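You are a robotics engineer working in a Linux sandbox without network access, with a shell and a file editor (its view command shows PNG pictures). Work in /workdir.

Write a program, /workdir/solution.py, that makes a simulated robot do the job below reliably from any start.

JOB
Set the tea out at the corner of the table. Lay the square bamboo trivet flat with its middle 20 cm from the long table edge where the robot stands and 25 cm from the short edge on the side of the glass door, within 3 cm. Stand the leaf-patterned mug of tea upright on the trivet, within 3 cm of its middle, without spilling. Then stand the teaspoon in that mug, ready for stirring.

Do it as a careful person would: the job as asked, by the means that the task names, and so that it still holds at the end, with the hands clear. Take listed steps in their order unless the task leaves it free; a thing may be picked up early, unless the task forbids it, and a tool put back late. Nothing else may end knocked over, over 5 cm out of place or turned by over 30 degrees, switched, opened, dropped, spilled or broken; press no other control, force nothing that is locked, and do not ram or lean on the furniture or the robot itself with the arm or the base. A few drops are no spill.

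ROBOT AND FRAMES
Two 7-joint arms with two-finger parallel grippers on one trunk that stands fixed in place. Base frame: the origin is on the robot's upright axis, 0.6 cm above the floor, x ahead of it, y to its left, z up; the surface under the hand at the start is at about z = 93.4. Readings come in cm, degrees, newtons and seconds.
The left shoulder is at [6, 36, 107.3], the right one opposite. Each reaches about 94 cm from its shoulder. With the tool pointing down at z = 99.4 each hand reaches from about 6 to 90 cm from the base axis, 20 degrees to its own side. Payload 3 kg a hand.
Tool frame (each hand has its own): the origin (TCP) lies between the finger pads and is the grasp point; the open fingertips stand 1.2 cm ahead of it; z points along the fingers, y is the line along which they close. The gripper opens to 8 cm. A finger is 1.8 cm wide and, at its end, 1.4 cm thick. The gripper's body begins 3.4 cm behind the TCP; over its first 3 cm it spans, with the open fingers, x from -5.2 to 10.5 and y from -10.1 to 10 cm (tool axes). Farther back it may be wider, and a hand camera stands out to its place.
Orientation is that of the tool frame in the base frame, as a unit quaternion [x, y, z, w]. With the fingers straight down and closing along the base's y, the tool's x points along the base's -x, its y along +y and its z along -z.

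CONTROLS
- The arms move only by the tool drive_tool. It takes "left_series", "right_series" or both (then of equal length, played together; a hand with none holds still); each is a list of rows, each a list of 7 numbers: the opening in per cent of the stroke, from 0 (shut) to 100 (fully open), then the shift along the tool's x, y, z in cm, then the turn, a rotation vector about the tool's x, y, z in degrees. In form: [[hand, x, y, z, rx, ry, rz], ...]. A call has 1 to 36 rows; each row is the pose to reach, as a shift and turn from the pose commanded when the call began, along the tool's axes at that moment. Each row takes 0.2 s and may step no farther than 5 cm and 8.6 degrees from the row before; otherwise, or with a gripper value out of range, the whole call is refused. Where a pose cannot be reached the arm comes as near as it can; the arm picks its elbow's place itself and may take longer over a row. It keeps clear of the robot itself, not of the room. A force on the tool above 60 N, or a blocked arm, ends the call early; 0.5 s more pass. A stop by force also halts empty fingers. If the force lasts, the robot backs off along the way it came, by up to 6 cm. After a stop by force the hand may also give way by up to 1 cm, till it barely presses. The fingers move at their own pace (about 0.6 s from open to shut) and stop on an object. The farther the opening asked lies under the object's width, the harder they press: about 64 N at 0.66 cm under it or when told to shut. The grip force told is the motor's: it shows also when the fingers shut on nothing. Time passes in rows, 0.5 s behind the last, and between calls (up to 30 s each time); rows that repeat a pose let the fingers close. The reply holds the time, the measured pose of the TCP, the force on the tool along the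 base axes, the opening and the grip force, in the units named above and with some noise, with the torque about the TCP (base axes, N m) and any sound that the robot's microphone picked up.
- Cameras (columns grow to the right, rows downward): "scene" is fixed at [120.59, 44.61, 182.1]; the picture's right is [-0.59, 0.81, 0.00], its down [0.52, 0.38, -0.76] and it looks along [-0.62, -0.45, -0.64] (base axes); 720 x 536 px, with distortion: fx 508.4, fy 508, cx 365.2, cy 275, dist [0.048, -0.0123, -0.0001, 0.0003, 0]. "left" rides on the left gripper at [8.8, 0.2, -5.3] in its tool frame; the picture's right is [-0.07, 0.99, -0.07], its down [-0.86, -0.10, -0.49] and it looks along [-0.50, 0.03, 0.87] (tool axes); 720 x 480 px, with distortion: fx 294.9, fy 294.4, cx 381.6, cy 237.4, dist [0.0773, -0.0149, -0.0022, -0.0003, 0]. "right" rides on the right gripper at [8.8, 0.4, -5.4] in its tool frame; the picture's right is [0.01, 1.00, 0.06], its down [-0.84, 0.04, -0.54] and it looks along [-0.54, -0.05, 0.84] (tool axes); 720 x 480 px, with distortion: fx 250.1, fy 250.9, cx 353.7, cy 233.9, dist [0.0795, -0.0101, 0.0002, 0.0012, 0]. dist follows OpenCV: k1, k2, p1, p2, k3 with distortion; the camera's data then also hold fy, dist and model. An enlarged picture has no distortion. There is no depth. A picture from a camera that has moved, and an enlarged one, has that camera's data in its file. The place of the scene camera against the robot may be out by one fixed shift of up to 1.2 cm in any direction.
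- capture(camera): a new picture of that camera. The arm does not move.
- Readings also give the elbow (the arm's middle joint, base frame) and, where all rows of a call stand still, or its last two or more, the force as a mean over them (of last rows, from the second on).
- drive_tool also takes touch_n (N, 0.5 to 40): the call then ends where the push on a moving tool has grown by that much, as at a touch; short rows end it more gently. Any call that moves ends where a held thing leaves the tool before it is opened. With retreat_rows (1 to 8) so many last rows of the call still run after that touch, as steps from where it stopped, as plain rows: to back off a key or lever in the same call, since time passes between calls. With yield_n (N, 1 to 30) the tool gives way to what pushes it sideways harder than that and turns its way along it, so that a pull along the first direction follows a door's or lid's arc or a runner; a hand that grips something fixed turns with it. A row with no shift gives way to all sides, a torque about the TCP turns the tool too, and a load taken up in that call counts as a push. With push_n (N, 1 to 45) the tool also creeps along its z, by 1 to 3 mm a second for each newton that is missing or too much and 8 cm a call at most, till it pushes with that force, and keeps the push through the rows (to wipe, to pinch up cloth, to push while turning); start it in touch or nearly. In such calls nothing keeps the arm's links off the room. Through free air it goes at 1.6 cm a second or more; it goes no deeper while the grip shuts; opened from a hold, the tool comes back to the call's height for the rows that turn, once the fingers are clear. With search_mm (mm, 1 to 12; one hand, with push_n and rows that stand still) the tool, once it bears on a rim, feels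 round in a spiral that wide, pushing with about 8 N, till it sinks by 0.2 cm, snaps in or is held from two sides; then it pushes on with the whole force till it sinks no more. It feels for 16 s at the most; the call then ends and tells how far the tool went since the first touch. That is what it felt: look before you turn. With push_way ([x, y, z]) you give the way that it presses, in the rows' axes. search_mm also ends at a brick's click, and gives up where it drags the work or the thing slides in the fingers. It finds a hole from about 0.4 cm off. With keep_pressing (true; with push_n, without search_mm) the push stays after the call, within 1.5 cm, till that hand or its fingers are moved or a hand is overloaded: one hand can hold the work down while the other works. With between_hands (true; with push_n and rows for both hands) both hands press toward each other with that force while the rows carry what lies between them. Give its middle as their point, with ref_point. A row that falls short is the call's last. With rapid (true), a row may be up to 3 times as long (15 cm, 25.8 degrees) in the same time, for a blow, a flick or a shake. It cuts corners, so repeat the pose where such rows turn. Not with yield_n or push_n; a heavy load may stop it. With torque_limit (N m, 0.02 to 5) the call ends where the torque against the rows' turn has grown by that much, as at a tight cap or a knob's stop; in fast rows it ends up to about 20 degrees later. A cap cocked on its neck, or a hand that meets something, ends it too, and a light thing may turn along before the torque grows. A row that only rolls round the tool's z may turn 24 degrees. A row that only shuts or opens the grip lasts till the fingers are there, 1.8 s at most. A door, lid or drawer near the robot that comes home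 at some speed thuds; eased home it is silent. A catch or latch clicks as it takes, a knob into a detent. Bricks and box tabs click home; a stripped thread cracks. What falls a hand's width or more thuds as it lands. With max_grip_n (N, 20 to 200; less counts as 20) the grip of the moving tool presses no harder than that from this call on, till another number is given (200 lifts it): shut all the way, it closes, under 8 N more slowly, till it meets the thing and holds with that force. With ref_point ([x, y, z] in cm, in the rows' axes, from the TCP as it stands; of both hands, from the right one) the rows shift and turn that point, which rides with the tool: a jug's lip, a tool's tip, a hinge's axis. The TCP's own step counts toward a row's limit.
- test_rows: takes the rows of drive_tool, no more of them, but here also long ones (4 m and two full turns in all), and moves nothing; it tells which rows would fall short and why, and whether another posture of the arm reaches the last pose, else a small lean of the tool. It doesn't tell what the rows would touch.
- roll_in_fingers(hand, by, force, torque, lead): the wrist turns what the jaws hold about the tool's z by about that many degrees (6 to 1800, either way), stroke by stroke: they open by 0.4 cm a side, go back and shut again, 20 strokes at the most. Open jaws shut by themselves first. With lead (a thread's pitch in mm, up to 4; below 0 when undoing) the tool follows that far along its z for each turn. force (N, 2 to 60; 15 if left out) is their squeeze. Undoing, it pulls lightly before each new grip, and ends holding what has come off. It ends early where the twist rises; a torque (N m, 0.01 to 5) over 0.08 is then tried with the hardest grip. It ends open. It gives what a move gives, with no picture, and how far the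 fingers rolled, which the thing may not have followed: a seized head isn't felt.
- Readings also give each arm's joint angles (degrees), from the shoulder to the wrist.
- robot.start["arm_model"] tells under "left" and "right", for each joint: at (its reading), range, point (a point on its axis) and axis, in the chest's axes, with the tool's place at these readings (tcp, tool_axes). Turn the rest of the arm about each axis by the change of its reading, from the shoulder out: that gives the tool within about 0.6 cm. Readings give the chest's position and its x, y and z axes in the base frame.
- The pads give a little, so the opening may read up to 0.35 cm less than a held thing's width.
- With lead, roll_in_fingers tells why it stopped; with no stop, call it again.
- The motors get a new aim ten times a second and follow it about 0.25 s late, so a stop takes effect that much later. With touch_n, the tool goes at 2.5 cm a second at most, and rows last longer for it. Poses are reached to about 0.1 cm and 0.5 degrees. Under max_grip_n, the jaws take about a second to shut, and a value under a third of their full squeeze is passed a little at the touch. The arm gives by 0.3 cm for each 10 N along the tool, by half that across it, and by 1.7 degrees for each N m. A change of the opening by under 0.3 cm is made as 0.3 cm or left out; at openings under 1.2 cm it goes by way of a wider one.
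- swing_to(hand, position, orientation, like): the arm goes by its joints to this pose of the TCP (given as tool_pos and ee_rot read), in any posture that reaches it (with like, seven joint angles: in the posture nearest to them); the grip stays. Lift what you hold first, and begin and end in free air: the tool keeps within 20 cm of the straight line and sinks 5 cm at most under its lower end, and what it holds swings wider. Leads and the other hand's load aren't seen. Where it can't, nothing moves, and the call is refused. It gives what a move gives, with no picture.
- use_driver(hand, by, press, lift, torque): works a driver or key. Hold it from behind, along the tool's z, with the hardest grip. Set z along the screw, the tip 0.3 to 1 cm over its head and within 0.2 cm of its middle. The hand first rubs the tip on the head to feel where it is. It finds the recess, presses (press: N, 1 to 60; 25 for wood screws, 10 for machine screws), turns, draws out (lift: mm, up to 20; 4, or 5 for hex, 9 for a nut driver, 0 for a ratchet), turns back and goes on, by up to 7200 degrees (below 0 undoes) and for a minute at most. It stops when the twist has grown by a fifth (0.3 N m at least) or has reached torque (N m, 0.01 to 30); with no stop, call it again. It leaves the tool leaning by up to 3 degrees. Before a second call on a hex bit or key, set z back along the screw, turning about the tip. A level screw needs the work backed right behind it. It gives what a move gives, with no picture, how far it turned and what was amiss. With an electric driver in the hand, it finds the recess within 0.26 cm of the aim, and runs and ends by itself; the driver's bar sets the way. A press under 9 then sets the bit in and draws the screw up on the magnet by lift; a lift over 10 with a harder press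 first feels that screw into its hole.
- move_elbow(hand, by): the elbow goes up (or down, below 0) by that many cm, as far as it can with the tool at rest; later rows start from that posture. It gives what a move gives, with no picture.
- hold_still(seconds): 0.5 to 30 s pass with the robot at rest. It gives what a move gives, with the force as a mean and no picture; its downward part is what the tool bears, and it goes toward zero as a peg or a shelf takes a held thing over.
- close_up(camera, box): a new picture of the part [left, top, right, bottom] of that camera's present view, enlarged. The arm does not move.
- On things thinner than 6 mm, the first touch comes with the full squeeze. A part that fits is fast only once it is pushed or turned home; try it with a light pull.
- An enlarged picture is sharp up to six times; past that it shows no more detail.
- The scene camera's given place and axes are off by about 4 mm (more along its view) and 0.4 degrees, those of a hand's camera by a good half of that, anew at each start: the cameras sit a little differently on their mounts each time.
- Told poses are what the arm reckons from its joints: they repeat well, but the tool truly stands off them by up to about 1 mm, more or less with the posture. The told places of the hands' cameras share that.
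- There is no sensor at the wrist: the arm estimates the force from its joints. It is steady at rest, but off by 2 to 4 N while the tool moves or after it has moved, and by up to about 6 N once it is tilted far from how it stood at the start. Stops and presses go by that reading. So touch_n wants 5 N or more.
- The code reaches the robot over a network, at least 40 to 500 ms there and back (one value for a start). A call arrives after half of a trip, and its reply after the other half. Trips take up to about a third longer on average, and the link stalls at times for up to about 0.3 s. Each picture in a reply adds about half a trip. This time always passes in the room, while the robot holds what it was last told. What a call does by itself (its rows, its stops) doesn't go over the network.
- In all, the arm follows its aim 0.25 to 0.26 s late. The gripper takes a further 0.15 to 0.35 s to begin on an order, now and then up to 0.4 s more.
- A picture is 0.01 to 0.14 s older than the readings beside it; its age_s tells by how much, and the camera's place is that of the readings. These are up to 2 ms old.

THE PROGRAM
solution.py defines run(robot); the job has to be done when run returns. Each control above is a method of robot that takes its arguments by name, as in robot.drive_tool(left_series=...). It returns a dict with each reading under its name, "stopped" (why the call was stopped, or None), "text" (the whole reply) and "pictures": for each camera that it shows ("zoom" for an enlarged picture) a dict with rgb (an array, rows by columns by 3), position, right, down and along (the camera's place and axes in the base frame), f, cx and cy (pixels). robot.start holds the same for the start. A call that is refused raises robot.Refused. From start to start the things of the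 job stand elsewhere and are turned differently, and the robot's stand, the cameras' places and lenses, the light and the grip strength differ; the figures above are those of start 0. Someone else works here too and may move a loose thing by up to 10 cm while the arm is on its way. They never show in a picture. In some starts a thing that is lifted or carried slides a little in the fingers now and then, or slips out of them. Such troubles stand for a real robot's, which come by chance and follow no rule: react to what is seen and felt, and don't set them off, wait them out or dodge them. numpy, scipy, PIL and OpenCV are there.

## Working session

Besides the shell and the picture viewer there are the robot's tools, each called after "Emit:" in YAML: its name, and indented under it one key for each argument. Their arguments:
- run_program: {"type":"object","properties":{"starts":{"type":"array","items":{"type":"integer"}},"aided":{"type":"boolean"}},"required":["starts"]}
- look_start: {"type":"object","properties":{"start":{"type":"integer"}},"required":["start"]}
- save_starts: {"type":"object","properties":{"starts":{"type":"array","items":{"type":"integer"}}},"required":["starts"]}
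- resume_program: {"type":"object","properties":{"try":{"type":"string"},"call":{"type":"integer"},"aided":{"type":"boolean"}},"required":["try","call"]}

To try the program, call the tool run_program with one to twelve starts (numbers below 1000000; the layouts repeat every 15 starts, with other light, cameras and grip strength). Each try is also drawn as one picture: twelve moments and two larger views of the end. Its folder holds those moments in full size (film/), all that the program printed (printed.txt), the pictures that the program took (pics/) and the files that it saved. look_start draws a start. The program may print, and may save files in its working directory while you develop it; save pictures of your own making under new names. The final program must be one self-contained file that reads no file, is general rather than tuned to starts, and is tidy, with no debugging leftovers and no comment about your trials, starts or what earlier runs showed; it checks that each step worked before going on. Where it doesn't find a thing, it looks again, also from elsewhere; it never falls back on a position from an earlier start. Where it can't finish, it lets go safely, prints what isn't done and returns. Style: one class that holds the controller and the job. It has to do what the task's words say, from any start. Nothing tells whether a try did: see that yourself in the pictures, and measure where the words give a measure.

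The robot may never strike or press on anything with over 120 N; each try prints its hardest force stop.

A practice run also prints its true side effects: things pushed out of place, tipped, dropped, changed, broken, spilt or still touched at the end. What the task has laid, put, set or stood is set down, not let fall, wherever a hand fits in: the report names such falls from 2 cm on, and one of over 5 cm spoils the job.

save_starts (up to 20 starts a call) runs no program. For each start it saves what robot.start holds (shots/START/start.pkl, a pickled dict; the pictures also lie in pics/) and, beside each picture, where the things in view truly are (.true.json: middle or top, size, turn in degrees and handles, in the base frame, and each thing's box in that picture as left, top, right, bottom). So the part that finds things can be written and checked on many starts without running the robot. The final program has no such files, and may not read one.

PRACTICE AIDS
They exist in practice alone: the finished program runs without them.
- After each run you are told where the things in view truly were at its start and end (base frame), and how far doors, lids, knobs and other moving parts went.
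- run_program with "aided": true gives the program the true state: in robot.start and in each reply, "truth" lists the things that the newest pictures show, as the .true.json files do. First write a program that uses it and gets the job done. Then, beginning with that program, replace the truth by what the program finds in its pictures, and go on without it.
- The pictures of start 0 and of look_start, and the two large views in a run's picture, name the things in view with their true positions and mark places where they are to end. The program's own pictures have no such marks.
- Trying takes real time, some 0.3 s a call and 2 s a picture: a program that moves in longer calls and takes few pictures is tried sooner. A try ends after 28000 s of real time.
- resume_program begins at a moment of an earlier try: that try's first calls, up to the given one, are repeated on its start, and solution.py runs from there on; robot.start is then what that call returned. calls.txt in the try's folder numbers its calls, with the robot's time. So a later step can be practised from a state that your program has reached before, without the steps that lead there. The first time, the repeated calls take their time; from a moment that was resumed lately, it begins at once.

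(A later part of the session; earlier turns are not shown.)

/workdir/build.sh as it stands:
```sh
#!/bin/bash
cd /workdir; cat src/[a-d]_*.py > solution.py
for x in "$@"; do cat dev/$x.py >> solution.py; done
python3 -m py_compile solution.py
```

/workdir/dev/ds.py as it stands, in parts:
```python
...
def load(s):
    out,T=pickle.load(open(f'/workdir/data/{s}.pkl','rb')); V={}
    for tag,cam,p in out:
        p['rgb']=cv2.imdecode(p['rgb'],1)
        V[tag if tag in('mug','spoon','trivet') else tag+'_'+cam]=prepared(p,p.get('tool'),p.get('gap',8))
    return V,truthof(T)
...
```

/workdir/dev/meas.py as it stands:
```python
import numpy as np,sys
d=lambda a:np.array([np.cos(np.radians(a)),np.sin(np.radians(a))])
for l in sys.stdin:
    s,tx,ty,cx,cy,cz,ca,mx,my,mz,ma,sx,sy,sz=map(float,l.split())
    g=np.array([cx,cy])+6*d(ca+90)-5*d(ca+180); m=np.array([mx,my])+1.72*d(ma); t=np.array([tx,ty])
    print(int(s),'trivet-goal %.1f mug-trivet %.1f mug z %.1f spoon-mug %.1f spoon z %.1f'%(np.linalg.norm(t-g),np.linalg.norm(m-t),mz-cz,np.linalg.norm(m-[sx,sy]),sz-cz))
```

Emit:
run_program:
  starts: [300,301,302,303,304,305,306,307,308,309,310,311]
  aided: false

```text
start 300: the program ran to its end; ended at 231 s after 121 calls; force stops 0; side effects: none; picture: runs/031_start300/film.png
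truly, at the start (base frame, cm): bamboo trivet middle [37.4, 38.7, 93.8], turned -72.0 degrees; table's near right corner top [35.4, -18.7, 93.4], turned -89.0 degrees; leaf-patterned mug middle [92.3, -36.7, 98.4], turned -95.0 degrees; bamboo trivet top [37.4, 38.7, 94.1], turned -70.0 degrees; teaspoon middle [65.8, 4.0, 94.1], turned 149.0 degrees; leaf mug top [92.2, -38.4, 94.0], turned -95.0 degrees; paper napkin middle [69.0, 23.4, 93.5], its own corners [[58.0, 30.8, 93.6], [56.8, 18.3, 93.5], [79.9, 16.0, 93.4], [81.1, 28.5, 93.4]], 100% lying open
truly, at the end (base frame, cm): bamboo trivet middle [41.9, -23.1, 93.8], turned -70.0 degrees; table's near right corner top [35.4, -18.7, 93.4], turned -89.0 degrees; leaf-patterned mug middle [42.3, -21.4, 99.2], turned -104.0 degrees; teaspoon middle [41.9, -23.6, 100.6], turned 70.0 degrees

start 301: the program ran to its end; ended at 234 s after 116 calls; force stops 0; side effects: none; picture: runs/031_start301/film.png
truly, at the start (base frame, cm): bamboo trivet middle [54.9, 15.9, 94.9], turned 36.0 degrees; table's near right corner top [36.4, -2.1, 94.5], turned -93.0 degrees; leaf-patterned mug middle [76.3, -18.0, 99.5], turned -80.0 degrees; bamboo trivet top [54.9, 15.9, 95.2], turned 38.0 degrees; teaspoon middle [76.2, 4.3, 95.2], turned -147.0 degrees; leaf mug top [76.6, -19.6, 95.1], turned -80.0 degrees; paper napkin middle [72.7, 37.6, 94.5], its own corners [[62.3, 45.7, 94.6], [60.3, 33.4, 94.5], [83.1, 29.5, 94.5], [85.2, 41.9, 94.5]], 100% lying open
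truly, at the end (base frame, cm): bamboo trivet middle [41.9, -7.4, 94.9], turned 35.0 degrees; table's near right corner top [36.4, -2.1, 94.5], turned -93.0 degrees; leaf-patterned mug middle [41.7, -6.3, 100.3], turned -78.0 degrees; bamboo trivet top [41.9, -7.4, 95.2], turned 37.0 degrees; teaspoon middle [42.8, -7.9, 101.7], turned -151.0 degrees; leaf mug top [42.0, -8.0, 95.9], turned -78.0 degrees

start 302: the program ran to its end; ended at 237 s after 114 calls; force stops 0; side effects: none; picture: runs/031_start302/film.png
truly, at the start (base frame, cm): bamboo trivet middle [41.0, 43.5, 93.6], turned -3.0 degrees; leaf-patterned mug middle [87.1, -16.1, 98.2], turned -81.0 degrees; bamboo trivet top [41.0, 43.5, 94.0], turned -1.0 degrees; teaspoon middle [60.2, 1.8, 93.9], turned -125.0 degrees; leaf mug top [87.4, -17.8, 93.8], turned -81.0 degrees; paper napkin middle [65.5, 47.3, 93.3], its own corners [[53.9, 53.6, 93.4], [53.9, 41.1, 93.3], [77.1, 41.1, 93.3], [77.1, 53.6, 93.3]], 100% lying open
truly, at the end (base frame, cm): bamboo trivet middle [43.1, -2.2, 93.6], turned -4.0 degrees; table's near right corner top [36.2, 2.2, 93.2], turned -83.0 degrees; leaf-patterned mug middle [43.2, -0.6, 99.0], turned -85.0 degrees; bamboo trivet top [43.1, -2.2, 94.0], turned -2.0 degrees; teaspoon middle [44.9, -1.5, 100.9], turned -148.0 degrees; leaf mug top [43.4, -2.2, 94.6], turned -85.0 degrees

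start 303: the program ran to its end; ended at 188 s after 103 calls; force stops 0; side effects: none; picture: runs/031_start303/film.png
truly, at the start (base frame, cm): bamboo trivet middle [37.3, 24.9, 94.1], turned -81.0 degrees; table's near right corner top [41.5, -11.2, 93.7], turned -95.0 degrees; leaf-patterned mug middle [68.6, -22.4, 98.7], turned -96.0 degrees; bamboo trivet top [37.3, 24.9, 94.4], turned -79.0 degrees; teaspoon middle [80.6, -4.4, 94.4], turned 150.0 degrees; paper napkin middle [79.4, 27.0, 93.7], its own corners [[69.3, 35.5, 93.9], [66.7, 23.3, 93.7], [89.4, 18.5, 93.7], [92.0, 30.8, 93.7]], 100% lying open
truly, at the end (base frame, cm): bamboo trivet middle [46.8, -16.8, 94.1], turned -81.0 degrees; table's near right corner top [41.5, -11.2, 93.7], turned -95.0 degrees; leaf-patterned mug middle [47.1, -15.3, 99.5], turned -96.0 degrees; bamboo trivet top [46.8, -16.8, 94.4], turned -79.0 degrees; teaspoon middle [48.2, -18.0, 101.4], turned 143.0 degrees; leaf mug top [46.9, -17.0, 95.1], turned -96.0 degrees

start 304: the program ran to its end; ended at 267 s after 140 calls; force stops 0; side effects: none; picture: runs/031_start304/film.png
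truly, at the start (base frame, cm): bamboo trivet middle [46.0, 8.6, 94.8], turned -84.0 degrees; table's near right corner top [36.7, -3.5, 94.4], turned -90.0 degrees; leaf-patterned mug middle [78.7, -8.7, 99.4], turned -77.0 degrees; bamboo trivet top [46.0, 8.6, 95.2], turned -82.0 degrees; teaspoon middle [58.9, -7.7, 95.1], turned -24.0 degrees; leaf mug top [79.1, -10.3, 95.0], turned -77.0 degrees; paper napkin middle [70.9, 38.0, 94.5], its own corners [[60.1, 45.6, 94.6], [58.7, 33.2, 94.5], [81.7, 30.5, 94.5], [83.2, 42.9, 94.5]], 100% lying open
truly, at the end (base frame, cm): bamboo trivet middle [42.5, -8.7, 94.8], turned -84.0 degrees; table's near right corner top [36.7, -3.5, 94.4], turned -90.0 degrees; leaf-patterned mug middle [42.0, -7.3, 100.2], turned -74.0 degrees; bamboo trivet top [42.5, -8.7, 95.2], turned -82.0 degrees; teaspoon middle [42.7, -9.4, 101.6], turned 107.0 degrees; leaf mug top [42.5, -8.9, 95.8], turned -74.0 degrees

start 305: the program ran to its end; ended at 228 s after 124 calls; force stops 0; side effects: none; picture: runs/031_start305/film.png
truly, at the start (base frame, cm): bamboo trivet middle [32.8, 25.4, 94.0], turned 125.0 degrees; table's near right corner top [33.9, -22.4, 93.6], turned -88.0 degrees; leaf-patterned mug middle [53.3, 0.7, 98.6], turned -86.0 degrees; bamboo trivet top [32.8, 25.4, 94.4], turned 127.0 degrees; teaspoon middle [34.9, -4.0, 94.3], turned -173.0 degrees; leaf mug top [53.4, -1.0, 94.2], turned -86.0 degrees; paper napkin middle [66.6, 20.3, 93.7], its own corners [[55.5, 27.5, 93.8], [54.5, 15.0, 93.7], [77.7, 13.2, 93.7], [78.7, 25.6, 93.7]], 100% lying open
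truly, at the end (base frame, cm): bamboo trivet middle [40.1, -26.5, 94.0], turned 124.0 degrees; table's near right corner top [33.9, -22.4, 93.6], turned -88.0 degrees; leaf-patterned mug middle [40.2, -25.0, 99.4], turned -86.0 degrees; bamboo trivet top [40.1, -26.5, 94.4], turned 126.0 degrees; teaspoon middle [40.5, -27.3, 100.8], turned 125.0 degrees; leaf mug top [40.3, -26.7, 95.0], turned -86.0 degrees

start 306: the program ran to its end; ended at 193 s after 89 calls; force stops 0; side effects: none; picture: runs/031_start306/film.png
truly, at the start (base frame, cm): bamboo trivet middle [48.6, 45.7, 94.8], turned -91.0 degrees; table's near right corner top [35.1, 5.5, 94.4], turned -96.0 degrees; leaf-patterned mug middle [52.1, -19.9, 99.5], turned -89.0 degrees; bamboo trivet top [48.6, 45.7, 95.2], turned -89.0 degrees; teaspoon middle [64.3, 0.2, 95.2], turned 96.0 degrees; paper napkin middle [73.7, 43.0, 94.5], its own corners [[63.8, 51.7, 94.6], [61.0, 39.5, 94.5], [83.6, 34.3, 94.5], [86.4, 46.5, 94.5]], 100% lying open
truly, at the end (base frame, cm): bamboo trivet middle [41.0, -0.6, 94.8], turned -91.0 degrees; table's near right corner top [35.1, 5.5, 94.4], turned -96.0 degrees; leaf-patterned mug middle [41.4, 1.2, 100.3], turned -93.0 degrees; teaspoon middle [41.9, -0.7, 101.7], turned 153.0 degrees

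start 307: the program ran to its end; ended at 214 s after 114 calls; force stops 0; side effects: none; picture: runs/031_start307/film.png
truly, at the start (base frame, cm): bamboo trivet middle [32.1, 42.7, 93.6], turned 177.0 degrees; table's near right corner top [33.5, -22.9, 93.2], turned -89.0 degrees; leaf-patterned mug middle [57.4, -38.4, 98.2], turned -90.0 degrees; bamboo trivet top [32.1, 42.7, 94.0], turned 179.0 degrees; teaspoon middle [28.7, -15.1, 93.9], turned -92.0 degrees; leaf mug top [57.4, -40.1, 93.8], turned -90.0 degrees; paper napkin middle [67.4, 19.0, 93.3], its own corners [[56.5, 26.4, 93.4], [55.2, 14.0, 93.3], [78.2, 11.5, 93.3], [79.6, 23.9, 93.3]], 100% lying open
truly, at the end (base frame, cm): bamboo trivet middle [39.1, -27.6, 93.6], turned 177.0 degrees; table's near right corner top [33.5, -22.9, 93.2], turned -89.0 degrees; leaf-patterned mug middle [39.4, -26.3, 99.0], turned -92.0 degrees; bamboo trivet top [39.1, -27.6, 94.0], turned 179.0 degrees; teaspoon middle [38.9, -26.5, 100.9], turned -74.0 degrees; leaf mug top [39.3, -28.0, 94.6], turned -92.0 degrees

start 308: the program ran to its end; ended at 257 s after 129 calls; force stops 0; side effects: none; picture: runs/031_start308/film.png
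truly, at the start (base frame, cm): bamboo trivet middle [25.7, 25.4, 94.6], turned 6.0 degrees; table's near right corner top [36.9, -21.5, 94.2], turned -85.0 degrees; leaf-patterned mug middle [73.7, 0.8, 99.2], turned -103.0 degrees; bamboo trivet top [25.7, 25.4, 94.9], turned 8.0 degrees; teaspoon middle [26.9, 6.8, 94.9], turned -57.0 degrees; leaf mug top [73.3, -0.8, 94.8], turned -103.0 degrees; paper napkin middle [67.8, 22.6, 94.3], its own corners [[56.5, 29.3, 94.4], [56.0, 16.8, 94.3], [79.2, 15.9, 94.2], [79.6, 28.4, 94.2]], 100% lying open
truly, at the end (base frame, cm): bamboo trivet middle [43.3, -26.6, 94.6], turned 5.0 degrees; table's near right corner top [36.9, -21.5, 94.2], turned -85.0 degrees; leaf-patterned mug middle [43.9, -25.4, 100.0], turned -105.0 degrees; teaspoon middle [45.4, -27.2, 102.0], turned -176.0 degrees
truly, parts that move: near cable flap turns from 0 (shut) to 100 (open) degrees: -0 at the start, -0 to -0 on the way, -0 at the end; far cable flap turns from 0 (shut) to 100 (open) degrees: -0 at the start, -0 to -0 on the way, -0 at the end

start 309: the program ran to its end; ended at 346 s after 179 calls; force stops 0; side effects: none; picture: runs/031_start309/film.png
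truly, at the start (base frame, cm): bamboo trivet middle [39.8, 32.7, 94.5], turned 42.0 degrees; table's near right corner top [36.8, -23.7, 94.1], turned -94.0 degrees; leaf-patterned mug middle [87.7, -34.9, 99.1], turned -103.0 degrees; bamboo trivet top [39.8, 32.7, 94.8], turned 44.0 degrees; teaspoon middle [38.2, 3.5, 94.8], turned -78.0 degrees; leaf mug top [87.4, -36.6, 94.7], turned -103.0 degrees; paper napkin middle [74.1, 15.1, 94.1], its own corners [[63.9, 23.4, 94.2], [61.5, 11.2, 94.1], [84.3, 6.7, 94.1], [86.7, 19.0, 94.1]], 100% lying open
truly, at the end (base frame, cm): bamboo trivet middle [42.3, -29.1, 94.5], turned 41.0 degrees; table's near right corner top [36.8, -23.7, 94.1], turned -94.0 degrees; leaf-patterned mug middle [43.3, -27.3, 99.9], turned -112.0 degrees; bamboo trivet top [42.3, -29.1, 94.8], turned 43.0 degrees; teaspoon middle [42.3, -28.3, 101.3], turned -47.0 degrees; leaf mug top [42.7, -28.8, 95.5], turned -112.0 degrees

start 310: the program ran to its end; ended at 322 s after 165 calls; force stops 0; side effects: none; picture: runs/031_start310/film.png
truly, at the start (base frame, cm): bamboo trivet middle [36.1, 44.5, 93.8], turned -93.0 degrees; table's near right corner top [36.7, -21.8, 93.4], turned -94.0 degrees; leaf-patterned mug middle [78.5, -44.6, 98.4], turned -84.0 degrees; bamboo trivet top [36.1, 44.5, 94.1], turned -91.0 degrees; teaspoon middle [28.3, -16.9, 94.1], turned -80.0 degrees; leaf mug top [78.7, -46.2, 94.0], turned -84.0 degrees
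truly, at the end (base frame, cm): bamboo trivet middle [42.0, -27.2, 93.8], turned -92.0 degrees; table's near right corner top [36.7, -21.8, 93.4], turned -94.0 degrees; leaf-patterned mug middle [41.5, -25.6, 99.2], turned -81.0 degrees; teaspoon middle [40.8, -25.6, 101.2], turned -63.0 degrees

start 311: the program ran to its end; ended at 239 s after 111 calls; force stops 0; side effects: none; picture: runs/031_start311/film.png
truly, at the start (base frame, cm): bamboo trivet middle [33.1, 13.5, 94.1], turned -85.0 degrees; table's near right corner top [40.1, -20.2, 93.7], turned -84.0 degrees; leaf-patterned mug middle [58.5, -17.4, 98.7], turned -102.0 degrees; bamboo trivet top [33.1, 13.5, 94.4], turned -83.0 degrees; teaspoon middle [63.9, -3.5, 94.4], turned -145.0 degrees; leaf mug top [58.2, -19.0, 94.3], turned -102.0 degrees; paper napkin middle [70.3, 24.3, 93.8], its own corners [[58.9, 30.8, 93.9], [58.6, 18.4, 93.8], [81.8, 17.8, 93.7], [82.1, 30.3, 93.7]], 100% lying open
truly, at the end (base frame, cm): bamboo trivet middle [46.3, -24.6, 94.1], turned -85.0 degrees; table's near right corner top [40.1, -20.2, 93.7], turned -84.0 degrees; leaf-patterned mug middle [46.8, -23.1, 99.5], turned -104.0 degrees; teaspoon middle [47.0, -24.8, 100.9], turned -177.0 degrees
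```

```bash
cd /workdir; python3 dev/meas.py <<'E'
300 41.9 -23.1 35.4 -18.7 93.4 -89 42.3 -21.4 99.2 -104 41.9 -23.6 100.6
301 41.9 -7.4 36.4 -2.1 94.5 -93 41.7 -6.3 100.3 -78 42.8 -7.9 101.7
302 43.1 -2.2 36.2 2.2 93.2 -83 43.2 -0.6 99.0 -85 44.9 -1.5 100.9
303 46.8 -16.8 41.5 -11.2 93.7 -95 47.1 -15.3 99.5 -96 48.2 -18.0 101.4
304 42.5 -8.7 36.7 -3.5 94.4 -90 42.0 -7.3 100.2 -74 42.7 -9.4 101.6
305 40.1 -26.5 33.9 -22.4 93.6 -88 40.2 -25.0 99.4 -86 40.5 -27.3 100.8
306 41.0 -0.6 35.1 5.5 94.4 -96 41.4 1.2 100.3 -93 41.9 -0.7 101.7
307 39.1 -27.6 33.5 -22.9 93.2 -89 39.4 -26.3 99.0 -92 38.9 -26.5 100.9
308 43.3 -26.6 36.9 -21.5 94.2 -85 43.9 -25.4 100.0 -105 45.4 -27.2 102.0
309 42.3 -29.1 36.8 -23.7 94.1 -94 43.3 -27.3 99.9 -112 42.3 -28.3 101.3
310 42.0 -27.2 36.7 -21.8 93.4 -94 41.5 -25.6 99.2 -81 40.8 -25.6 101.2
311 46.3 -24.6 40.1 -20.2 93.7 -84 46.8 -23.1 99.5 -104 47.0 -24.8 100.9
E
wc -c runs/031_*/printed.txt; cat runs/031_*/printed.txt
```

```text
300 trivet-goal 0.6 mug-trivet 0.0 mug z 5.8 spoon-mug 0.5 spoon z 7.2
301 trivet-goal 0.2 mug-trivet 0.6 mug z 5.8 spoon-mug 0.7 spoon z 7.2
302 trivet-goal 0.4 mug-trivet 0.3 mug z 5.8 spoon-mug 1.8 spoon z 7.7
303 trivet-goal 0.3 mug-trivet 0.2 mug z 5.8 spoon-mug 1.6 spoon z 7.7
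304 trivet-goal 0.3 mug-trivet 0.3 mug z 5.8 spoon-mug 0.5 spoon z 7.2
305 trivet-goal 0.7 mug-trivet 0.3 mug z 5.8 spoon-mug 0.6 spoon z 7.2
306 trivet-goal 0.7 mug-trivet 0.3 mug z 5.9 spoon-mug 0.6 spoon z 7.3
307 trivet-goal 0.5 mug-trivet 0.5 mug z 5.8 spoon-mug 1.6 spoon z 7.7
308 trivet-goal 0.6 mug-trivet 0.5 mug z 5.8 spoon-mug 2.0 spoon z 7.8
309 trivet-goal 0.1 mug-trivet 0.4 mug z 5.8 spoon-mug 0.7 spoon z 7.2
310 trivet-goal 0.3 mug-trivet 0.3 mug z 5.8 spoon-mug 2.0 spoon z 7.8
311 trivet-goal 0.3 mug-trivet 0.2 mug z 5.8 spoon-mug 0.6 spoon z 7.2
0 runs/031_start300/printed.txt
0 runs/031_start301/printed.txt
0 runs/031_start302/printed.txt
0 runs/031_start303/printed.txt
0 runs/031_start304/printed.txt
0 runs/031_start305/printed.txt
0 runs/031_start306/printed.txt
0 runs/031_start307/printed.txt
0 runs/031_start308/printed.txt
0 runs/031_start309/printed.txt
0 runs/031_start310/printed.txt
0 runs/031_start311/printed.txt
0 total
```

View /workdir/runs/031_start309/film.png

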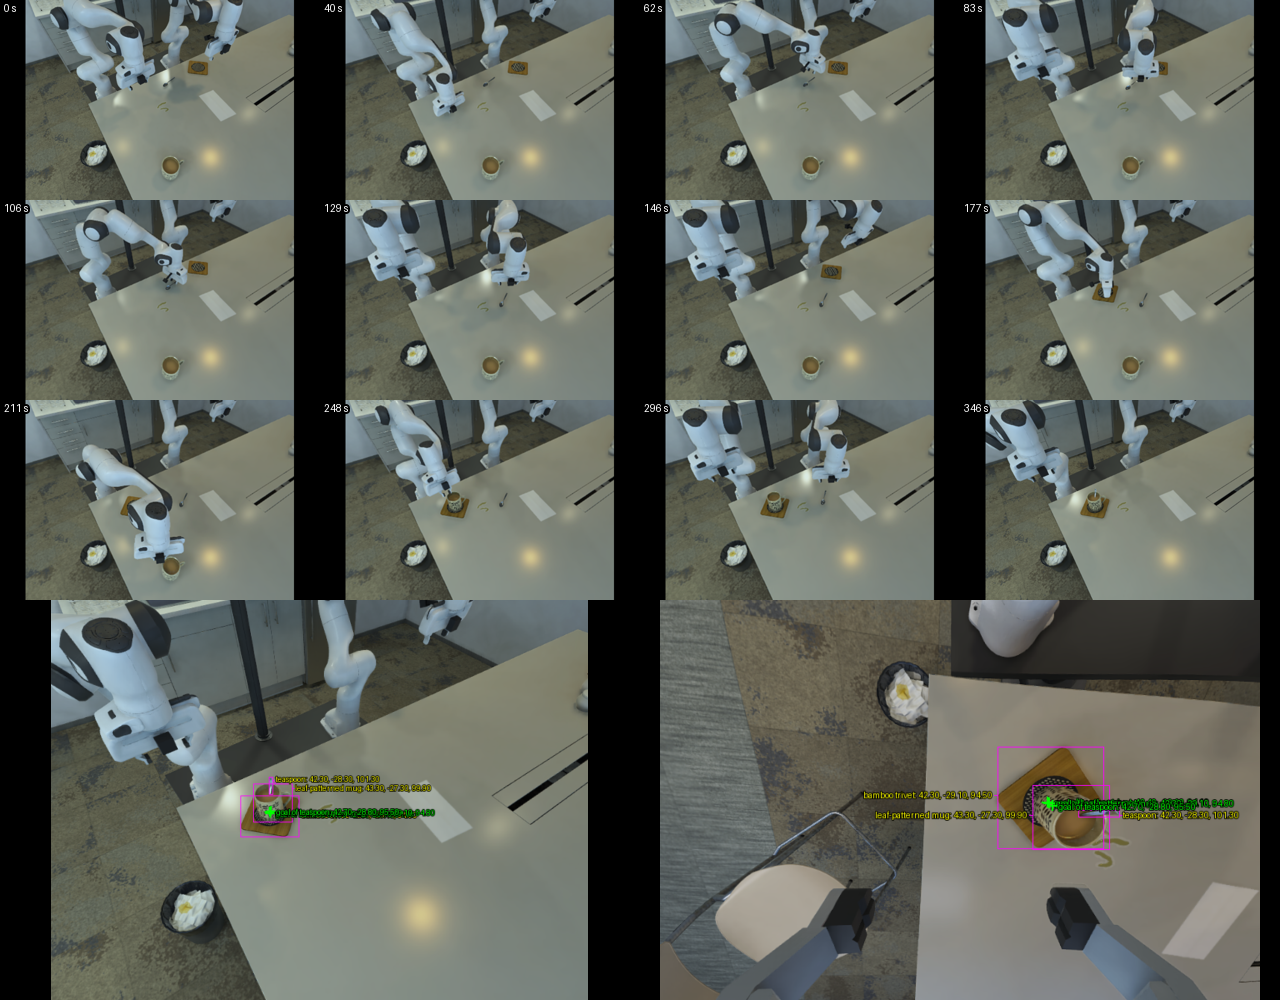

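Emit:
run_program:
  starts: [312,313,314,48213,91007,150482,277731,399998,512346,640129,803555,987650]
  aided: false

```text
start 312: the program ran to its end; ended at 223 s after 115 calls; force stops 0; side effects: none; picture: runs/032_start312/film.png
truly, at the start (base frame, cm): bamboo trivet middle [53.1, 46.9, 93.9], turned 164.0 degrees; table's near right corner top [34.9, -15.5, 93.5], turned -85.0 degrees; leaf-patterned mug middle [80.6, 6.0, 98.5], turned -104.0 degrees; bamboo trivet top [53.1, 46.9, 94.2], turned 166.0 degrees; teaspoon middle [60.9, -4.1, 94.2], turned 119.0 degrees; leaf mug top [80.2, 4.4, 94.1], turned -104.0 degrees; paper napkin middle [66.0, 28.4, 93.5], its own corners [[54.7, 35.2, 93.6], [54.2, 22.7, 93.5], [77.4, 21.7, 93.5], [77.9, 34.2, 93.5]], 100% lying open
truly, at the end (base frame, cm): bamboo trivet middle [41.3, -18.9, 93.9], turned 164.0 degrees; table's near right corner top [34.9, -15.5, 93.5], turned -85.0 degrees; leaf-patterned mug middle [41.3, -17.3, 99.3], turned -101.0 degrees; bamboo trivet top [41.3, -18.9, 94.2], turned 166.0 degrees; teaspoon middle [42.0, -20.1, 101.1], turned 136.0 degrees; leaf mug top [41.0, -18.9, 94.9], turned -101.0 degrees
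truly, parts that move: near cable flap turns from 0 (shut) to 100 (open) degrees: -0 at the start, -0 to -0 on the way, -0 at the end; far cable flap turns from 0 (shut) to 100 (open) degrees: -0 at the start, -0 to -0 on the way, -0 at the end

start 313: the program ran to its end; ended at 275 s after 144 calls; force stops 0; side effects: none; picture: runs/032_start313/film.png
truly, at the start (base frame, cm): bamboo trivet middle [39.8, 24.3, 94.1], turned 152.0 degrees; table's near right corner top [41.8, -23.0, 93.7], turned -93.0 degrees; leaf-patterned mug middle [64.7, -26.4, 98.7], turned -93.0 degrees; bamboo trivet top [39.8, 24.3, 94.4], turned 154.0 degrees; teaspoon middle [78.2, -15.9, 94.4], turned -150.0 degrees; leaf mug top [64.6, -28.1, 94.3], turned -93.0 degrees; paper napkin middle [78.6, 16.3, 93.7], its own corners [[68.3, 24.5, 93.8], [66.1, 12.2, 93.7], [88.9, 8.0, 93.7], [91.1, 20.3, 93.7]], 100% lying open
truly, at the end (base frame, cm): bamboo trivet middle [47.1, -28.5, 94.1], turned 152.0 degrees; table's near right corner top [41.8, -23.0, 93.7], turned -93.0 degrees; leaf-patterned mug middle [47.1, -27.2, 99.5], turned -91.0 degrees; bamboo trivet top [47.1, -28.5, 94.4], turned 154.0 degrees; teaspoon middle [47.6, -29.2, 100.9], turned 164.0 degrees; leaf mug top [47.1, -28.9, 95.1], turned -91.0 degrees

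start 314: the program ran to its end; ended at 295 s after 161 calls; force stops 0; side effects: none; picture: runs/032_start314/film.png
truly, at the start (base frame, cm): bamboo trivet middle [52.8, 39.5, 94.3], turned 115.0 degrees; table's near right corner top [36.4, -20.7, 93.9], turned -96.0 degrees; leaf-patterned mug middle [71.3, -37.7, 98.9], turned -81.0 degrees; bamboo trivet top [52.8, 39.5, 94.7], turned 117.0 degrees; teaspoon middle [60.6, -8.9, 94.6], turned -4.0 degrees; leaf mug top [71.6, -39.4, 94.5], turned -81.0 degrees; paper napkin middle [75.1, 16.8, 94.0], its own corners [[65.2, 25.4, 94.1], [62.4, 13.3, 94.0], [85.0, 8.1, 94.0], [87.8, 20.2, 94.0]], 100% lying open
truly, at the end (base frame, cm): bamboo trivet middle [42.2, -26.6, 94.3], turned 115.0 degrees; table's near right corner top [36.4, -20.7, 93.9], turned -96.0 degrees; leaf-patterned mug middle [42.2, -25.5, 99.7], turned -82.0 degrees; bamboo trivet top [42.2, -26.6, 94.7], turned 117.0 degrees; teaspoon middle [42.3, -27.8, 101.1], turned 60.0 degrees

start 48213: the program ran to its end; ended at 213 s after 115 calls; force stops 0; side effects: none; picture: runs/032_start48213/film.png
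truly, at the start (base frame, cm): bamboo trivet middle [37.3, 24.9, 94.1], turned -81.0 degrees; table's near right corner top [41.5, -11.2, 93.7], turned -95.0 degrees; leaf-patterned mug middle [68.6, -22.4, 98.7], turned -96.0 degrees; bamboo trivet top [37.3, 24.9, 94.4], turned -79.0 degrees; teaspoon middle [80.6, -4.4, 94.4], turned 150.0 degrees; paper napkin middle [79.4, 27.0, 93.7], its own corners [[69.3, 35.5, 93.9], [66.7, 23.3, 93.7], [89.4, 18.5, 93.7], [92.0, 30.8, 93.7]], 100% lying open
truly, at the end (base frame, cm): bamboo trivet middle [47.4, -16.4, 94.1], turned -80.0 degrees; table's near right corner top [41.5, -11.2, 93.7], turned -95.0 degrees; leaf-patterned mug middle [47.4, -14.8, 99.5], turned -96.0 degrees; bamboo trivet top [47.4, -16.4, 94.4], turned -78.0 degrees; teaspoon middle [47.7, -16.9, 100.9], turned 144.0 degrees; leaf mug top [47.2, -16.4, 95.1], turned -96.0 degrees

start 91007: the program ran to its end; ended at 289 s after 148 calls; force stops 0; side effects: none; picture: runs/032_start91007/film.png
truly, at the start (base frame, cm): bamboo trivet middle [41.0, 43.5, 93.6], turned -3.0 degrees; table's near right corner top [36.2, 2.2, 93.2], turned -83.0 degrees; leaf-patterned mug middle [87.1, -16.1, 98.2], turned -81.0 degrees; bamboo trivet top [41.0, 43.5, 94.0], turned -1.0 degrees; teaspoon middle [60.2, 1.8, 93.9], turned -125.0 degrees; leaf mug top [87.4, -17.8, 93.8], turned -81.0 degrees; paper napkin middle [65.5, 47.3, 93.3], its own corners [[53.9, 53.6, 93.4], [53.9, 41.1, 93.3], [77.1, 41.1, 93.3], [77.1, 53.6, 93.3]], 100% lying open
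truly, at the end (base frame, cm): bamboo trivet middle [42.7, -1.7, 93.6], turned -4.0 degrees; table's near right corner top [36.2, 2.2, 93.2], turned -83.0 degrees; leaf-patterned mug middle [42.5, 0.0, 99.0], turned -81.0 degrees; teaspoon middle [43.4, -1.6, 100.4], turned -152.0 degrees

start 150482: the program ran to its end; ended at 320 s after 154 calls; force stops 0; side effects: none; picture: runs/032_start150482/film.png
truly, at the start (base frame, cm): bamboo trivet middle [41.0, 43.5, 93.6], turned -3.0 degrees; table's near right corner top [36.2, 2.2, 93.2], turned -83.0 degrees; leaf-patterned mug middle [87.1, -16.1, 98.2], turned -81.0 degrees; bamboo trivet top [41.0, 43.5, 94.0], turned -1.0 degrees; teaspoon middle [60.2, 1.8, 93.9], turned -125.0 degrees; leaf mug top [87.4, -17.8, 93.8], turned -81.0 degrees; paper napkin middle [65.5, 47.3, 93.3], its own corners [[53.9, 53.6, 93.4], [53.9, 41.1, 93.3], [77.1, 41.1, 93.3], [77.1, 53.6, 93.3]], 100% lying open
truly, at the end (base frame, cm): bamboo trivet middle [42.7, -1.9, 93.6], turned -5.0 degrees; leaf-patterned mug middle [42.6, -0.5, 99.0], turned -83.0 degrees; bamboo trivet top [42.7, -1.9, 94.0], turned -3.0 degrees; teaspoon middle [44.4, -1.5, 101.0], turned -146.0 degrees; leaf mug top [42.8, -2.2, 94.6], turned -83.0 degrees

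start 277731: the program ran to its end; ended at 170 s after 84 calls; force stops 0; side effects: none; picture: runs/032_start277731/film.png
truly, at the start (base frame, cm): bamboo trivet middle [48.6, 45.7, 94.8], turned -91.0 degrees; table's near right corner top [35.1, 5.5, 94.4], turned -96.0 degrees; leaf-patterned mug middle [52.1, -19.9, 99.5], turned -89.0 degrees; bamboo trivet top [48.6, 45.7, 95.2], turned -89.0 degrees; teaspoon middle [64.3, 0.2, 95.2], turned 96.0 degrees; paper napkin middle [73.7, 43.0, 94.5], its own corners [[63.8, 51.7, 94.6], [61.0, 39.5, 94.5], [83.6, 34.3, 94.5], [86.4, 46.5, 94.5]], 100% lying open
truly, at the end (base frame, cm): bamboo trivet middle [40.6, -0.2, 94.8], turned -92.0 degrees; table's near right corner top [35.1, 5.5, 94.4], turned -96.0 degrees; leaf-patterned mug middle [40.6, 1.2, 100.3], turned -90.0 degrees; bamboo trivet top [40.6, -0.2, 95.2], turned -90.0 degrees; teaspoon middle [42.3, -1.1, 102.2], turned 153.0 degrees; leaf mug top [40.6, -0.5, 95.8], turned -90.0 degrees

start 399998: the program ran to its end; ended at 247 s after 125 calls; force stops 0; side effects: none; picture: runs/032_start399998/film.png
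truly, at the start (base frame, cm): bamboo trivet middle [25.7, 25.4, 94.6], turned 6.0 degrees; table's near right corner top [36.9, -21.5, 94.2], turned -85.0 degrees; leaf-patterned mug middle [73.7, 0.8, 99.2], turned -103.0 degrees; bamboo trivet top [25.7, 25.4, 94.9], turned 8.0 degrees; teaspoon middle [26.9, 6.8, 94.9], turned -57.0 degrees; leaf mug top [73.3, -0.8, 94.8], turned -103.0 degrees; paper napkin middle [67.8, 22.6, 94.3], its own corners [[56.5, 29.3, 94.4], [56.0, 16.8, 94.3], [79.2, 15.9, 94.2], [79.6, 28.4, 94.2]], 100% lying open
truly, at the end (base frame, cm): bamboo trivet middle [43.0, -26.1, 94.6], turned 5.0 degrees; table's near right corner top [36.9, -21.5, 94.2], turned -85.0 degrees; leaf-patterned mug middle [43.3, -24.6, 100.0], turned -102.0 degrees; teaspoon middle [43.6, -26.4, 101.4], turned -173.0 degrees
truly, parts that move: near cable flap turns from 0 (shut) to 100 (open) degrees: -0 at the start, -0 to -0 on the way, -0 at the end

start 512346: the program ran to its end; ended at 188 s after 107 calls; force stops 0; side effects: none; picture: runs/032_start512346/film.png
truly, at the start (base frame, cm): bamboo trivet middle [48.6, 45.7, 94.8], turned -91.0 degrees; table's near right corner top [35.1, 5.5, 94.4], turned -96.0 degrees; leaf-patterned mug middle [52.1, -19.9, 99.5], turned -89.0 degrees; bamboo trivet top [48.6, 45.7, 95.2], turned -89.0 degrees; teaspoon middle [64.3, 0.2, 95.2], turned 96.0 degrees; paper napkin middle [73.7, 43.0, 94.5], its own corners [[63.8, 51.7, 94.6], [61.0, 39.5, 94.5], [83.6, 34.3, 94.5], [86.4, 46.5, 94.5]], 100% lying open
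truly, at the end (base frame, cm): bamboo trivet middle [40.7, -0.1, 94.8], turned -91.0 degrees; table's near right corner top [35.1, 5.5, 94.4], turned -96.0 degrees; leaf-patterned mug middle [41.0, 1.6, 100.3], turned -91.0 degrees; bamboo trivet top [40.7, -0.1, 95.2], turned -89.0 degrees; teaspoon middle [41.5, -0.2, 101.7], turned 160.0 degrees; leaf mug top [40.9, -0.1, 95.8], turned -91.0 degrees

start 640129: the program ran to its end; ended at 240 s after 107 calls; force stops 0; side effects: none; picture: runs/032_start640129/film.png
truly, at the start (base frame, cm): bamboo trivet middle [46.0, 8.6, 94.8], turned -84.0 degrees; table's near right corner top [36.7, -3.5, 94.4], turned -90.0 degrees; leaf-patterned mug middle [78.7, -8.7, 99.4], turned -77.0 degrees; bamboo trivet top [46.0, 8.6, 95.2], turned -82.0 degrees; teaspoon middle [58.9, -7.7, 95.1], turned -24.0 degrees; leaf mug top [79.1, -10.3, 95.0], turned -77.0 degrees; paper napkin middle [70.9, 38.0, 94.5], its own corners [[60.1, 45.6, 94.6], [58.7, 33.2, 94.5], [81.7, 30.5, 94.5], [83.2, 42.9, 94.5]], 100% lying open
truly, at the end (base frame, cm): bamboo trivet middle [42.6, -8.3, 94.8], turned -84.0 degrees; table's near right corner top [36.7, -3.5, 94.4], turned -90.0 degrees; leaf-patterned mug middle [42.3, -6.9, 100.2], turned -77.0 degrees; bamboo trivet top [42.6, -8.3, 95.2], turned -82.0 degrees; teaspoon middle [43.2, -8.3, 101.6], turned -158.0 degrees; leaf mug top [42.7, -8.6, 95.8], turned -77.0 degrees

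start 803555: the program ran to its end; ended at 335 s after 178 calls; force stops 0; side effects: none; picture: runs/032_start803555/film.png
truly, at the start (base frame, cm): bamboo trivet middle [32.8, 25.4, 94.0], turned 125.0 degrees; table's near right corner top [33.9, -22.4, 93.6], turned -88.0 degrees; leaf-patterned mug middle [53.3, 0.7, 98.6], turned -86.0 degrees; bamboo trivet top [32.8, 25.4, 94.4], turned 127.0 degrees; teaspoon middle [34.9, -4.0, 94.3], turned -173.0 degrees; leaf mug top [53.4, -1.0, 94.2], turned -86.0 degrees; paper napkin middle [66.6, 20.3, 93.7], its own corners [[55.5, 27.5, 93.8], [54.5, 15.0, 93.7], [77.7, 13.2, 93.7], [78.7, 25.6, 93.7]], 100% lying open
truly, at the end (base frame, cm): bamboo trivet middle [40.8, -26.7, 94.0], turned 125.0 degrees; table's near right corner top [33.9, -22.4, 93.6], turned -88.0 degrees; leaf-patterned mug middle [40.8, -25.2, 99.4], turned -88.0 degrees; bamboo trivet top [40.8, -26.7, 94.4], turned 127.0 degrees; teaspoon middle [41.3, -27.3, 100.9], turned 133.0 degrees; leaf mug top [40.8, -26.9, 95.0], turned -88.0 degrees

start 987650: the program ran to its end; ended at 213 s after 112 calls; force stops 0; side effects: none; picture: runs/032_start987650/film.png
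truly, at the start (base frame, cm): bamboo trivet middle [32.8, 25.4, 94.0], turned 125.0 degrees; table's near right corner top [33.9, -22.4, 93.6], turned -88.0 degrees; leaf-patterned mug middle [53.3, 0.7, 98.6], turned -86.0 degrees; bamboo trivet top [32.8, 25.4, 94.4], turned 127.0 degrees; teaspoon middle [34.9, -4.0, 94.3], turned -173.0 degrees; paper napkin middle [66.6, 20.3, 93.7], its own corners [[55.5, 27.5, 93.8], [54.5, 15.0, 93.7], [77.7, 13.2, 93.7], [78.7, 25.6, 93.7]], 100% lying open
truly, at the end (base frame, cm): bamboo trivet middle [39.7, -27.0, 94.0], turned 125.0 degrees; table's near right corner top [33.9, -22.4, 93.6], turned -88.0 degrees; leaf-patterned mug middle [39.4, -25.3, 99.4], turned -84.0 degrees; bamboo trivet top [39.7, -27.0, 94.4], turned 127.0 degrees; teaspoon middle [39.8, -27.5, 100.8], turned 127.0 degrees; leaf mug top [39.5, -26.9, 95.0], turned -84.0 degrees
```

```bash
cd /workdir; ls runs/031_start309/pics | head -12; cat runs/031_start309/pics/0{19,2}*_right.json | head -c 900; head -5 runs/031_start309/calls.txt; awk '{$1="";$2="";print}' runs/031_*/calls.txt | sort | uniq -c
```

```text
000_left.json
000_left.png
000_right.json
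000_right.png
000_scene.json
000_scene.png
002_left.json
002_left.png
004_left.json
004_left.png
007_right.json
007_right.png
{"position": [39.79, -2.78, 109.33], "right": [-0.9709, -0.2366, 0.036], "down": [-0.1885, 0.8487, 0.4943], "along": [-0.1476, 0.4731, -0.8686], "f": 252.9, "cx": 363.0, "cy": 243.9, "fy": 252.7, "dist": [0.0993, -0.0303, -0.0013, -0.0001, 0], "model": "radial", "age_s": 0.038}1 1.7 s drive_tool
2 1.9 s capture
3 3.8 s drive_tool
4 4.0 s capture
5 6.1 s drive_tool
    417   s capture
   1000   s drive_tool
     88   s test_rowscat: 'runs/031_start309/pics/019*_right.json': No such file or directory
```

```bash
cd /workdir; python3 dev/meas.py <<'E'
312 41.3 -18.9 34.9 -15.5 93.5 -85 41.3 -17.3 99.3 -101 42.0 -20.1 101.1
313 47.1 -28.5 41.8 -23.0 93.7 -93 47.1 -27.2 99.5 -91 47.6 -29.2 100.9
314 42.2 -26.6 36.4 -20.7 93.9 -96 42.2 -25.5 99.7 -82 42.3 -27.8 101.1
48213 47.4 -16.4 41.5 -11.2 93.7 -95 47.4 -14.8 99.5 -96 47.7 -16.9 100.9
91007 42.7 -1.7 36.2 2.2 93.2 -83 42.5 0.0 99.0 -81 43.4 -1.6 100.4
150482 42.7 -1.9 36.2 2.2 93.2 -83 42.6 -0.5 99.0 -83 44.4 -1.5 101.0
277731 40.6 -0.2 35.1 5.5 94.4 -96 40.6 1.2 100.3 -90 42.3 -1.1 102.2
399998 43.0 -26.1 36.9 -21.5 94.2 -85 43.3 -24.6 100.0 -102 43.6 -26.4 101.4
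512346 40.7 -0.1 35.1 5.5 94.4 -96 41.0 1.6 100.3 -91 41.5 -0.2 101.7
640129 42.6 -8.3 36.7 -3.5 94.4 -90 42.3 -6.9 100.2 -77 43.2 -8.3 101.6
803555 40.8 -26.7 33.9 -22.4 93.6 -88 40.8 -25.2 99.4 -88 41.3 -27.3 100.9
987650 39.7 -27.0 33.9 -22.4 93.6 -88 39.4 -25.3 99.4 -84 39.8 -27.5 100.8
E
cat runs/032_*/printed.txt
cat > dev/seq.py <<'E'
# sequence of low pictures of a run: camera height over the table and tool pitch
import glob,json,sys,numpy as np
Z={0:93.4,1:94.5,2:93.2,3:93.7,4:94.4,5:93.6,6:94.4,7:93.2,8:94.2,9:94.1,10:93.4,11:93.7,12:93.5,13:93.7,14:93.9}
for run in sys.argv[1:]:
  for d in sorted(glob.glob('/workdir/runs/%s_start*'%run)):
    s=int(d.split('start')[-1]); out=[]; M={}
    for h in('left','right'):
        j=json.load(open(d+'/pics/000_%s.json'%h)); M[h]=np.diag([-1,1,-1])@np.array([j['right'],j['down'],j['along']]).T
    for f in sorted(glob.glob(d+'/pics/*.json'))[3:]:
        h=f.split('_')[-1][:-5]
        if h=='scene': out.append('SC'); continue
        j=json.load(open(f)); R=np.array([j['right'],j['down'],j['along']]).T@M[h].T
        z=(np.array(j['position'])-R@[8.8,0,-5.3])[2]-Z[s%15]; p=np.degrees(np.arcsin(R[2,0]))
        if z<4.5: k='HELD' if p>30 else 't'
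        elif z<13.5 and -39<p<-37: k='IN'
        elif z<13.5: k='%.1f/%d'%(z,round(p))
        elif z<19: k='IN' if p<-35 else 'T'
        elif z>33: k='o'
        else: k='.'
        out.append(k)
    print(s,' '.join(out))
E
python3 dev/seq.py 031 032
```

```text
312 trivet-goal 1.1 mug-trivet 0.3 mug z 5.8 spoon-mug 1.5 spoon z 7.6
313 trivet-goal 0.5 mug-trivet 0.4 mug z 5.8 spoon-mug 0.6 spoon z 7.2
314 trivet-goal 0.5 mug-trivet 0.6 mug z 5.8 spoon-mug 0.6 spoon z 7.2
48213 trivet-goal 0.5 mug-trivet 0.2 mug z 5.8 spoon-mug 0.6 spoon z 7.2
91007 trivet-goal 0.3 mug-trivet 0.1 mug z 5.8 spoon-mug 0.6 spoon z 7.2
150482 trivet-goal 0.1 mug-trivet 0.3 mug z 5.8 spoon-mug 1.7 spoon z 7.8
277731 trivet-goal 0.1 mug-trivet 0.3 mug z 5.9 spoon-mug 1.8 spoon z 7.8
399998 trivet-goal 0.3 mug-trivet 0.2 mug z 5.8 spoon-mug 0.7 spoon z 7.2
512346 trivet-goal 0.2 mug-trivet 0.3 mug z 5.9 spoon-mug 0.5 spoon z 7.3
640129 trivet-goal 0.2 mug-trivet 0.3 mug z 5.8 spoon-mug 0.6 spoon z 7.2
803555 trivet-goal 0.9 mug-trivet 0.2 mug z 5.8 spoon-mug 0.6 spoon z 7.3
987650 trivet-goal 0.4 mug-trivet 0.1 mug z 5.8 spoon-mug 0.5 spoon z 7.2
300 o o o o . T t t t t t . . . . 9.3/-30 9.8/-30 10.1/-30 10.0/-30 10.8/-30 . . . . 9.9/0 . . 10.1/35 HELD IN . . .
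301 o o o o . T t t t . . . . 8.8/0 9.3/0 9.5/0 9.6/0 10.2/0 . . . . 10.2/0 . . . 10.5/35 HELD IN . . .
302 o o o o . T t t t t . . . 9.9/0 . . . 9.5/-20 10.0/-20 10.1/-20 10.3/-20 10.3/-20 11.1/-20 . . . 10.3/35 HELD IN . . .
303 o o o o . T t t t t . . . 9.1/0 9.5/0 9.6/0 10.6/0 . . . . 10.1/-14 . . 9.7/35 HELD IN . . .
304 o o o o . T t . . T t t t . . . 10.1/0 . . . 9.3/0 9.8/0 10.1/0 10.0/0 10.9/0 . . . . 9.7/0 . . 9.8/35 HELD IN . . .
305 o o o o . . 9.7/0 . . T t t t t t . T t t . . . 8.9/0 9.3/0 9.6/0 10.3/0 . . . 10.2/35 HELD IN . . .
306 o o o o . T t t t t t . . . 9.1/0 9.4/0 10.1/0 10.6/0 . . . 10.0/35 HELD IN . . .
307 o o o o . . 10.4/0 . . T t t t t t t . . . 9.6/0 10.0/0 10.1/0 11.2/0 . . . 10.8/35 HELD IN . . .
308 o o o o . . 10.1/0 . . T t t t t t . . . 9.2/0 9.6/0 9.7/0 10.1/0 . . 9.3/0 9.7/0 10.7/0 . . . 10.4/35 HELD IN . . .
309 o o o o . . 9.9/0 . . . . 10.0/0 . . T t . . T t t t t t . . . 9.4/-10 10.1/-10 . . 9.6/-20 10.1/-20 10.2/-20 10.4/-20 11.2/-20 . . . 10.1/35 HELD . . 10.0/35 HELD IN . . .
310 o o o o . . 9.9/0 . . . . 9.7/0 . . T t t t . . . . . . . . 8.9/0 9.3/0 9.4/0 9.7/0 10.4/0 . . . 9.8/35 HELD IN . . .
311 o o o o . . . 9.3/0 9.7/0 9.8/0 . . T t t t t . . . 9.3/0 9.7/0 9.8/0 10.8/0 . . . 10.3/35 HELD IN . . .
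150482 o o o o . T t t . T t t . . T t t . . . . 10.2/0 . . . 9.5/-20 10.0/-20 10.2/-20 10.2/-20 11.0/-20 . . . 10.3/35 HELD IN . . .
277731 o o o o . T t t t t . . . 9.0/0 9.6/0 10.6/0 . . . 10.3/35 HELD IN . . .
312 o o o o . T t . . T t t t t t t t . . . 8.9/-10 9.4/-10 9.8/-10 9.7/-10 9.7/-10 10.5/-10 . . . 10.0/35 HELD IN . . .
313 o o o o . T t t t t t . . . 9.6/0 10.1/0 10.3/0 11.2/0 . . . . 10.3/0 . . 10.1/35 HELD . . . 10.3/0 . . 10.1/35 HELD IN . . .
314 o o o o . T t t t t t t . . . 8.9/0 9.3/0 9.4/0 10.3/0 . . . 9.9/35 . . . 9.7/0 . . . 9.8/0 . . . 9.6/0 . . 10.0/35 HELD IN . . .
399998 o o o o . . 9.8/0 . . T t . . T t t t t . . . 9.6/0 9.9/0 10.3/0 10.3/0 11.0/0 . . . 10.3/35 HELD IN . . .
48213 o o o o . T t . . T t t t t . . . 9.7/0 10.1/0 10.3/0 11.3/0 . . . . 10.3/-14 . . 11.0/35 HELD IN . . .
512346 o o o o . T t t t t . . . 9.0/0 9.4/0 9.5/0 10.4/0 . . 9.0/0 9.4/0 9.5/0 10.6/0 . . . 10.0/35 HELD IN . . .
640129 o o o o . T t t t . . . 10.3/0 . . . 9.4/0 9.8/0 10.2/0 10.1/0 10.9/0 . . . 10.5/35 HELD IN . . .
803555 o o o o . . 10.1/0 . . T t t t . . . T t t . T t t . . . 9.4/0 9.8/0 9.9/0 10.1/0 10.8/0 . . . 10.2/35 . . 10.1/35 HELD . . 10.2/35 HELD IN . . .
91007 o o o o . T t t t t t . . . 9.9/0 . . . 9.2/-20 9.6/-20 9.8/-20 10.0/-20 9.9/-20 10.7/-20 . . . 10.2/35 HELD . 10.2/35 HELD . . 10.3/35 HELD IN . . .
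987650 o o o o . . 10.2/0 . . T t t t t t . . . 9.4/0 9.8/0 9.9/0 10.2/0 10.9/0 . . . 10.6/35 HELD IN . . .
```

View /workdir/runs/032_start803555/film.png

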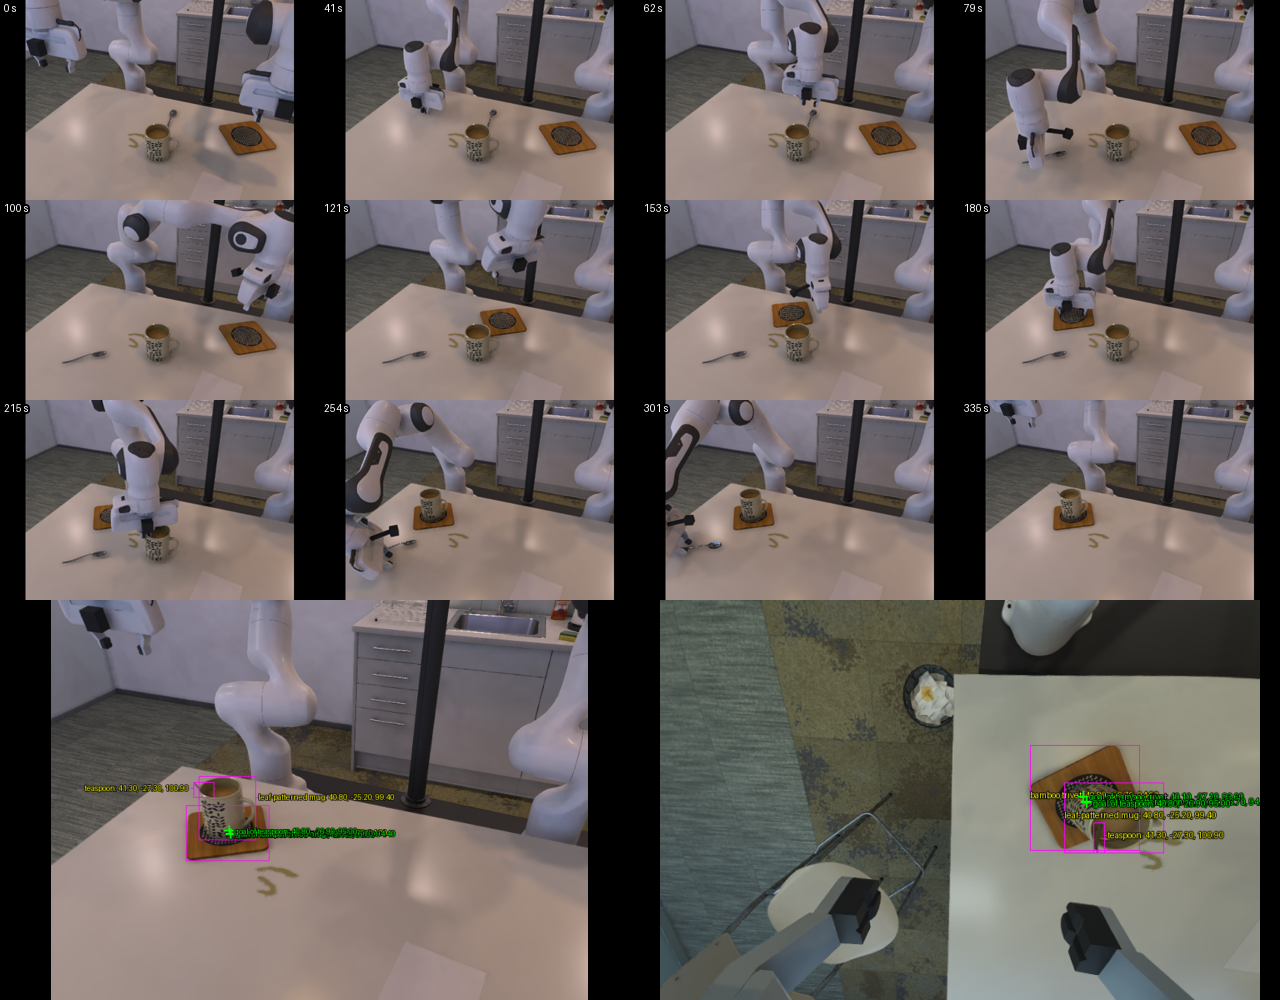

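```bash
cd /workdir; ./build.sh logwrap
```

```text
(no output)
```

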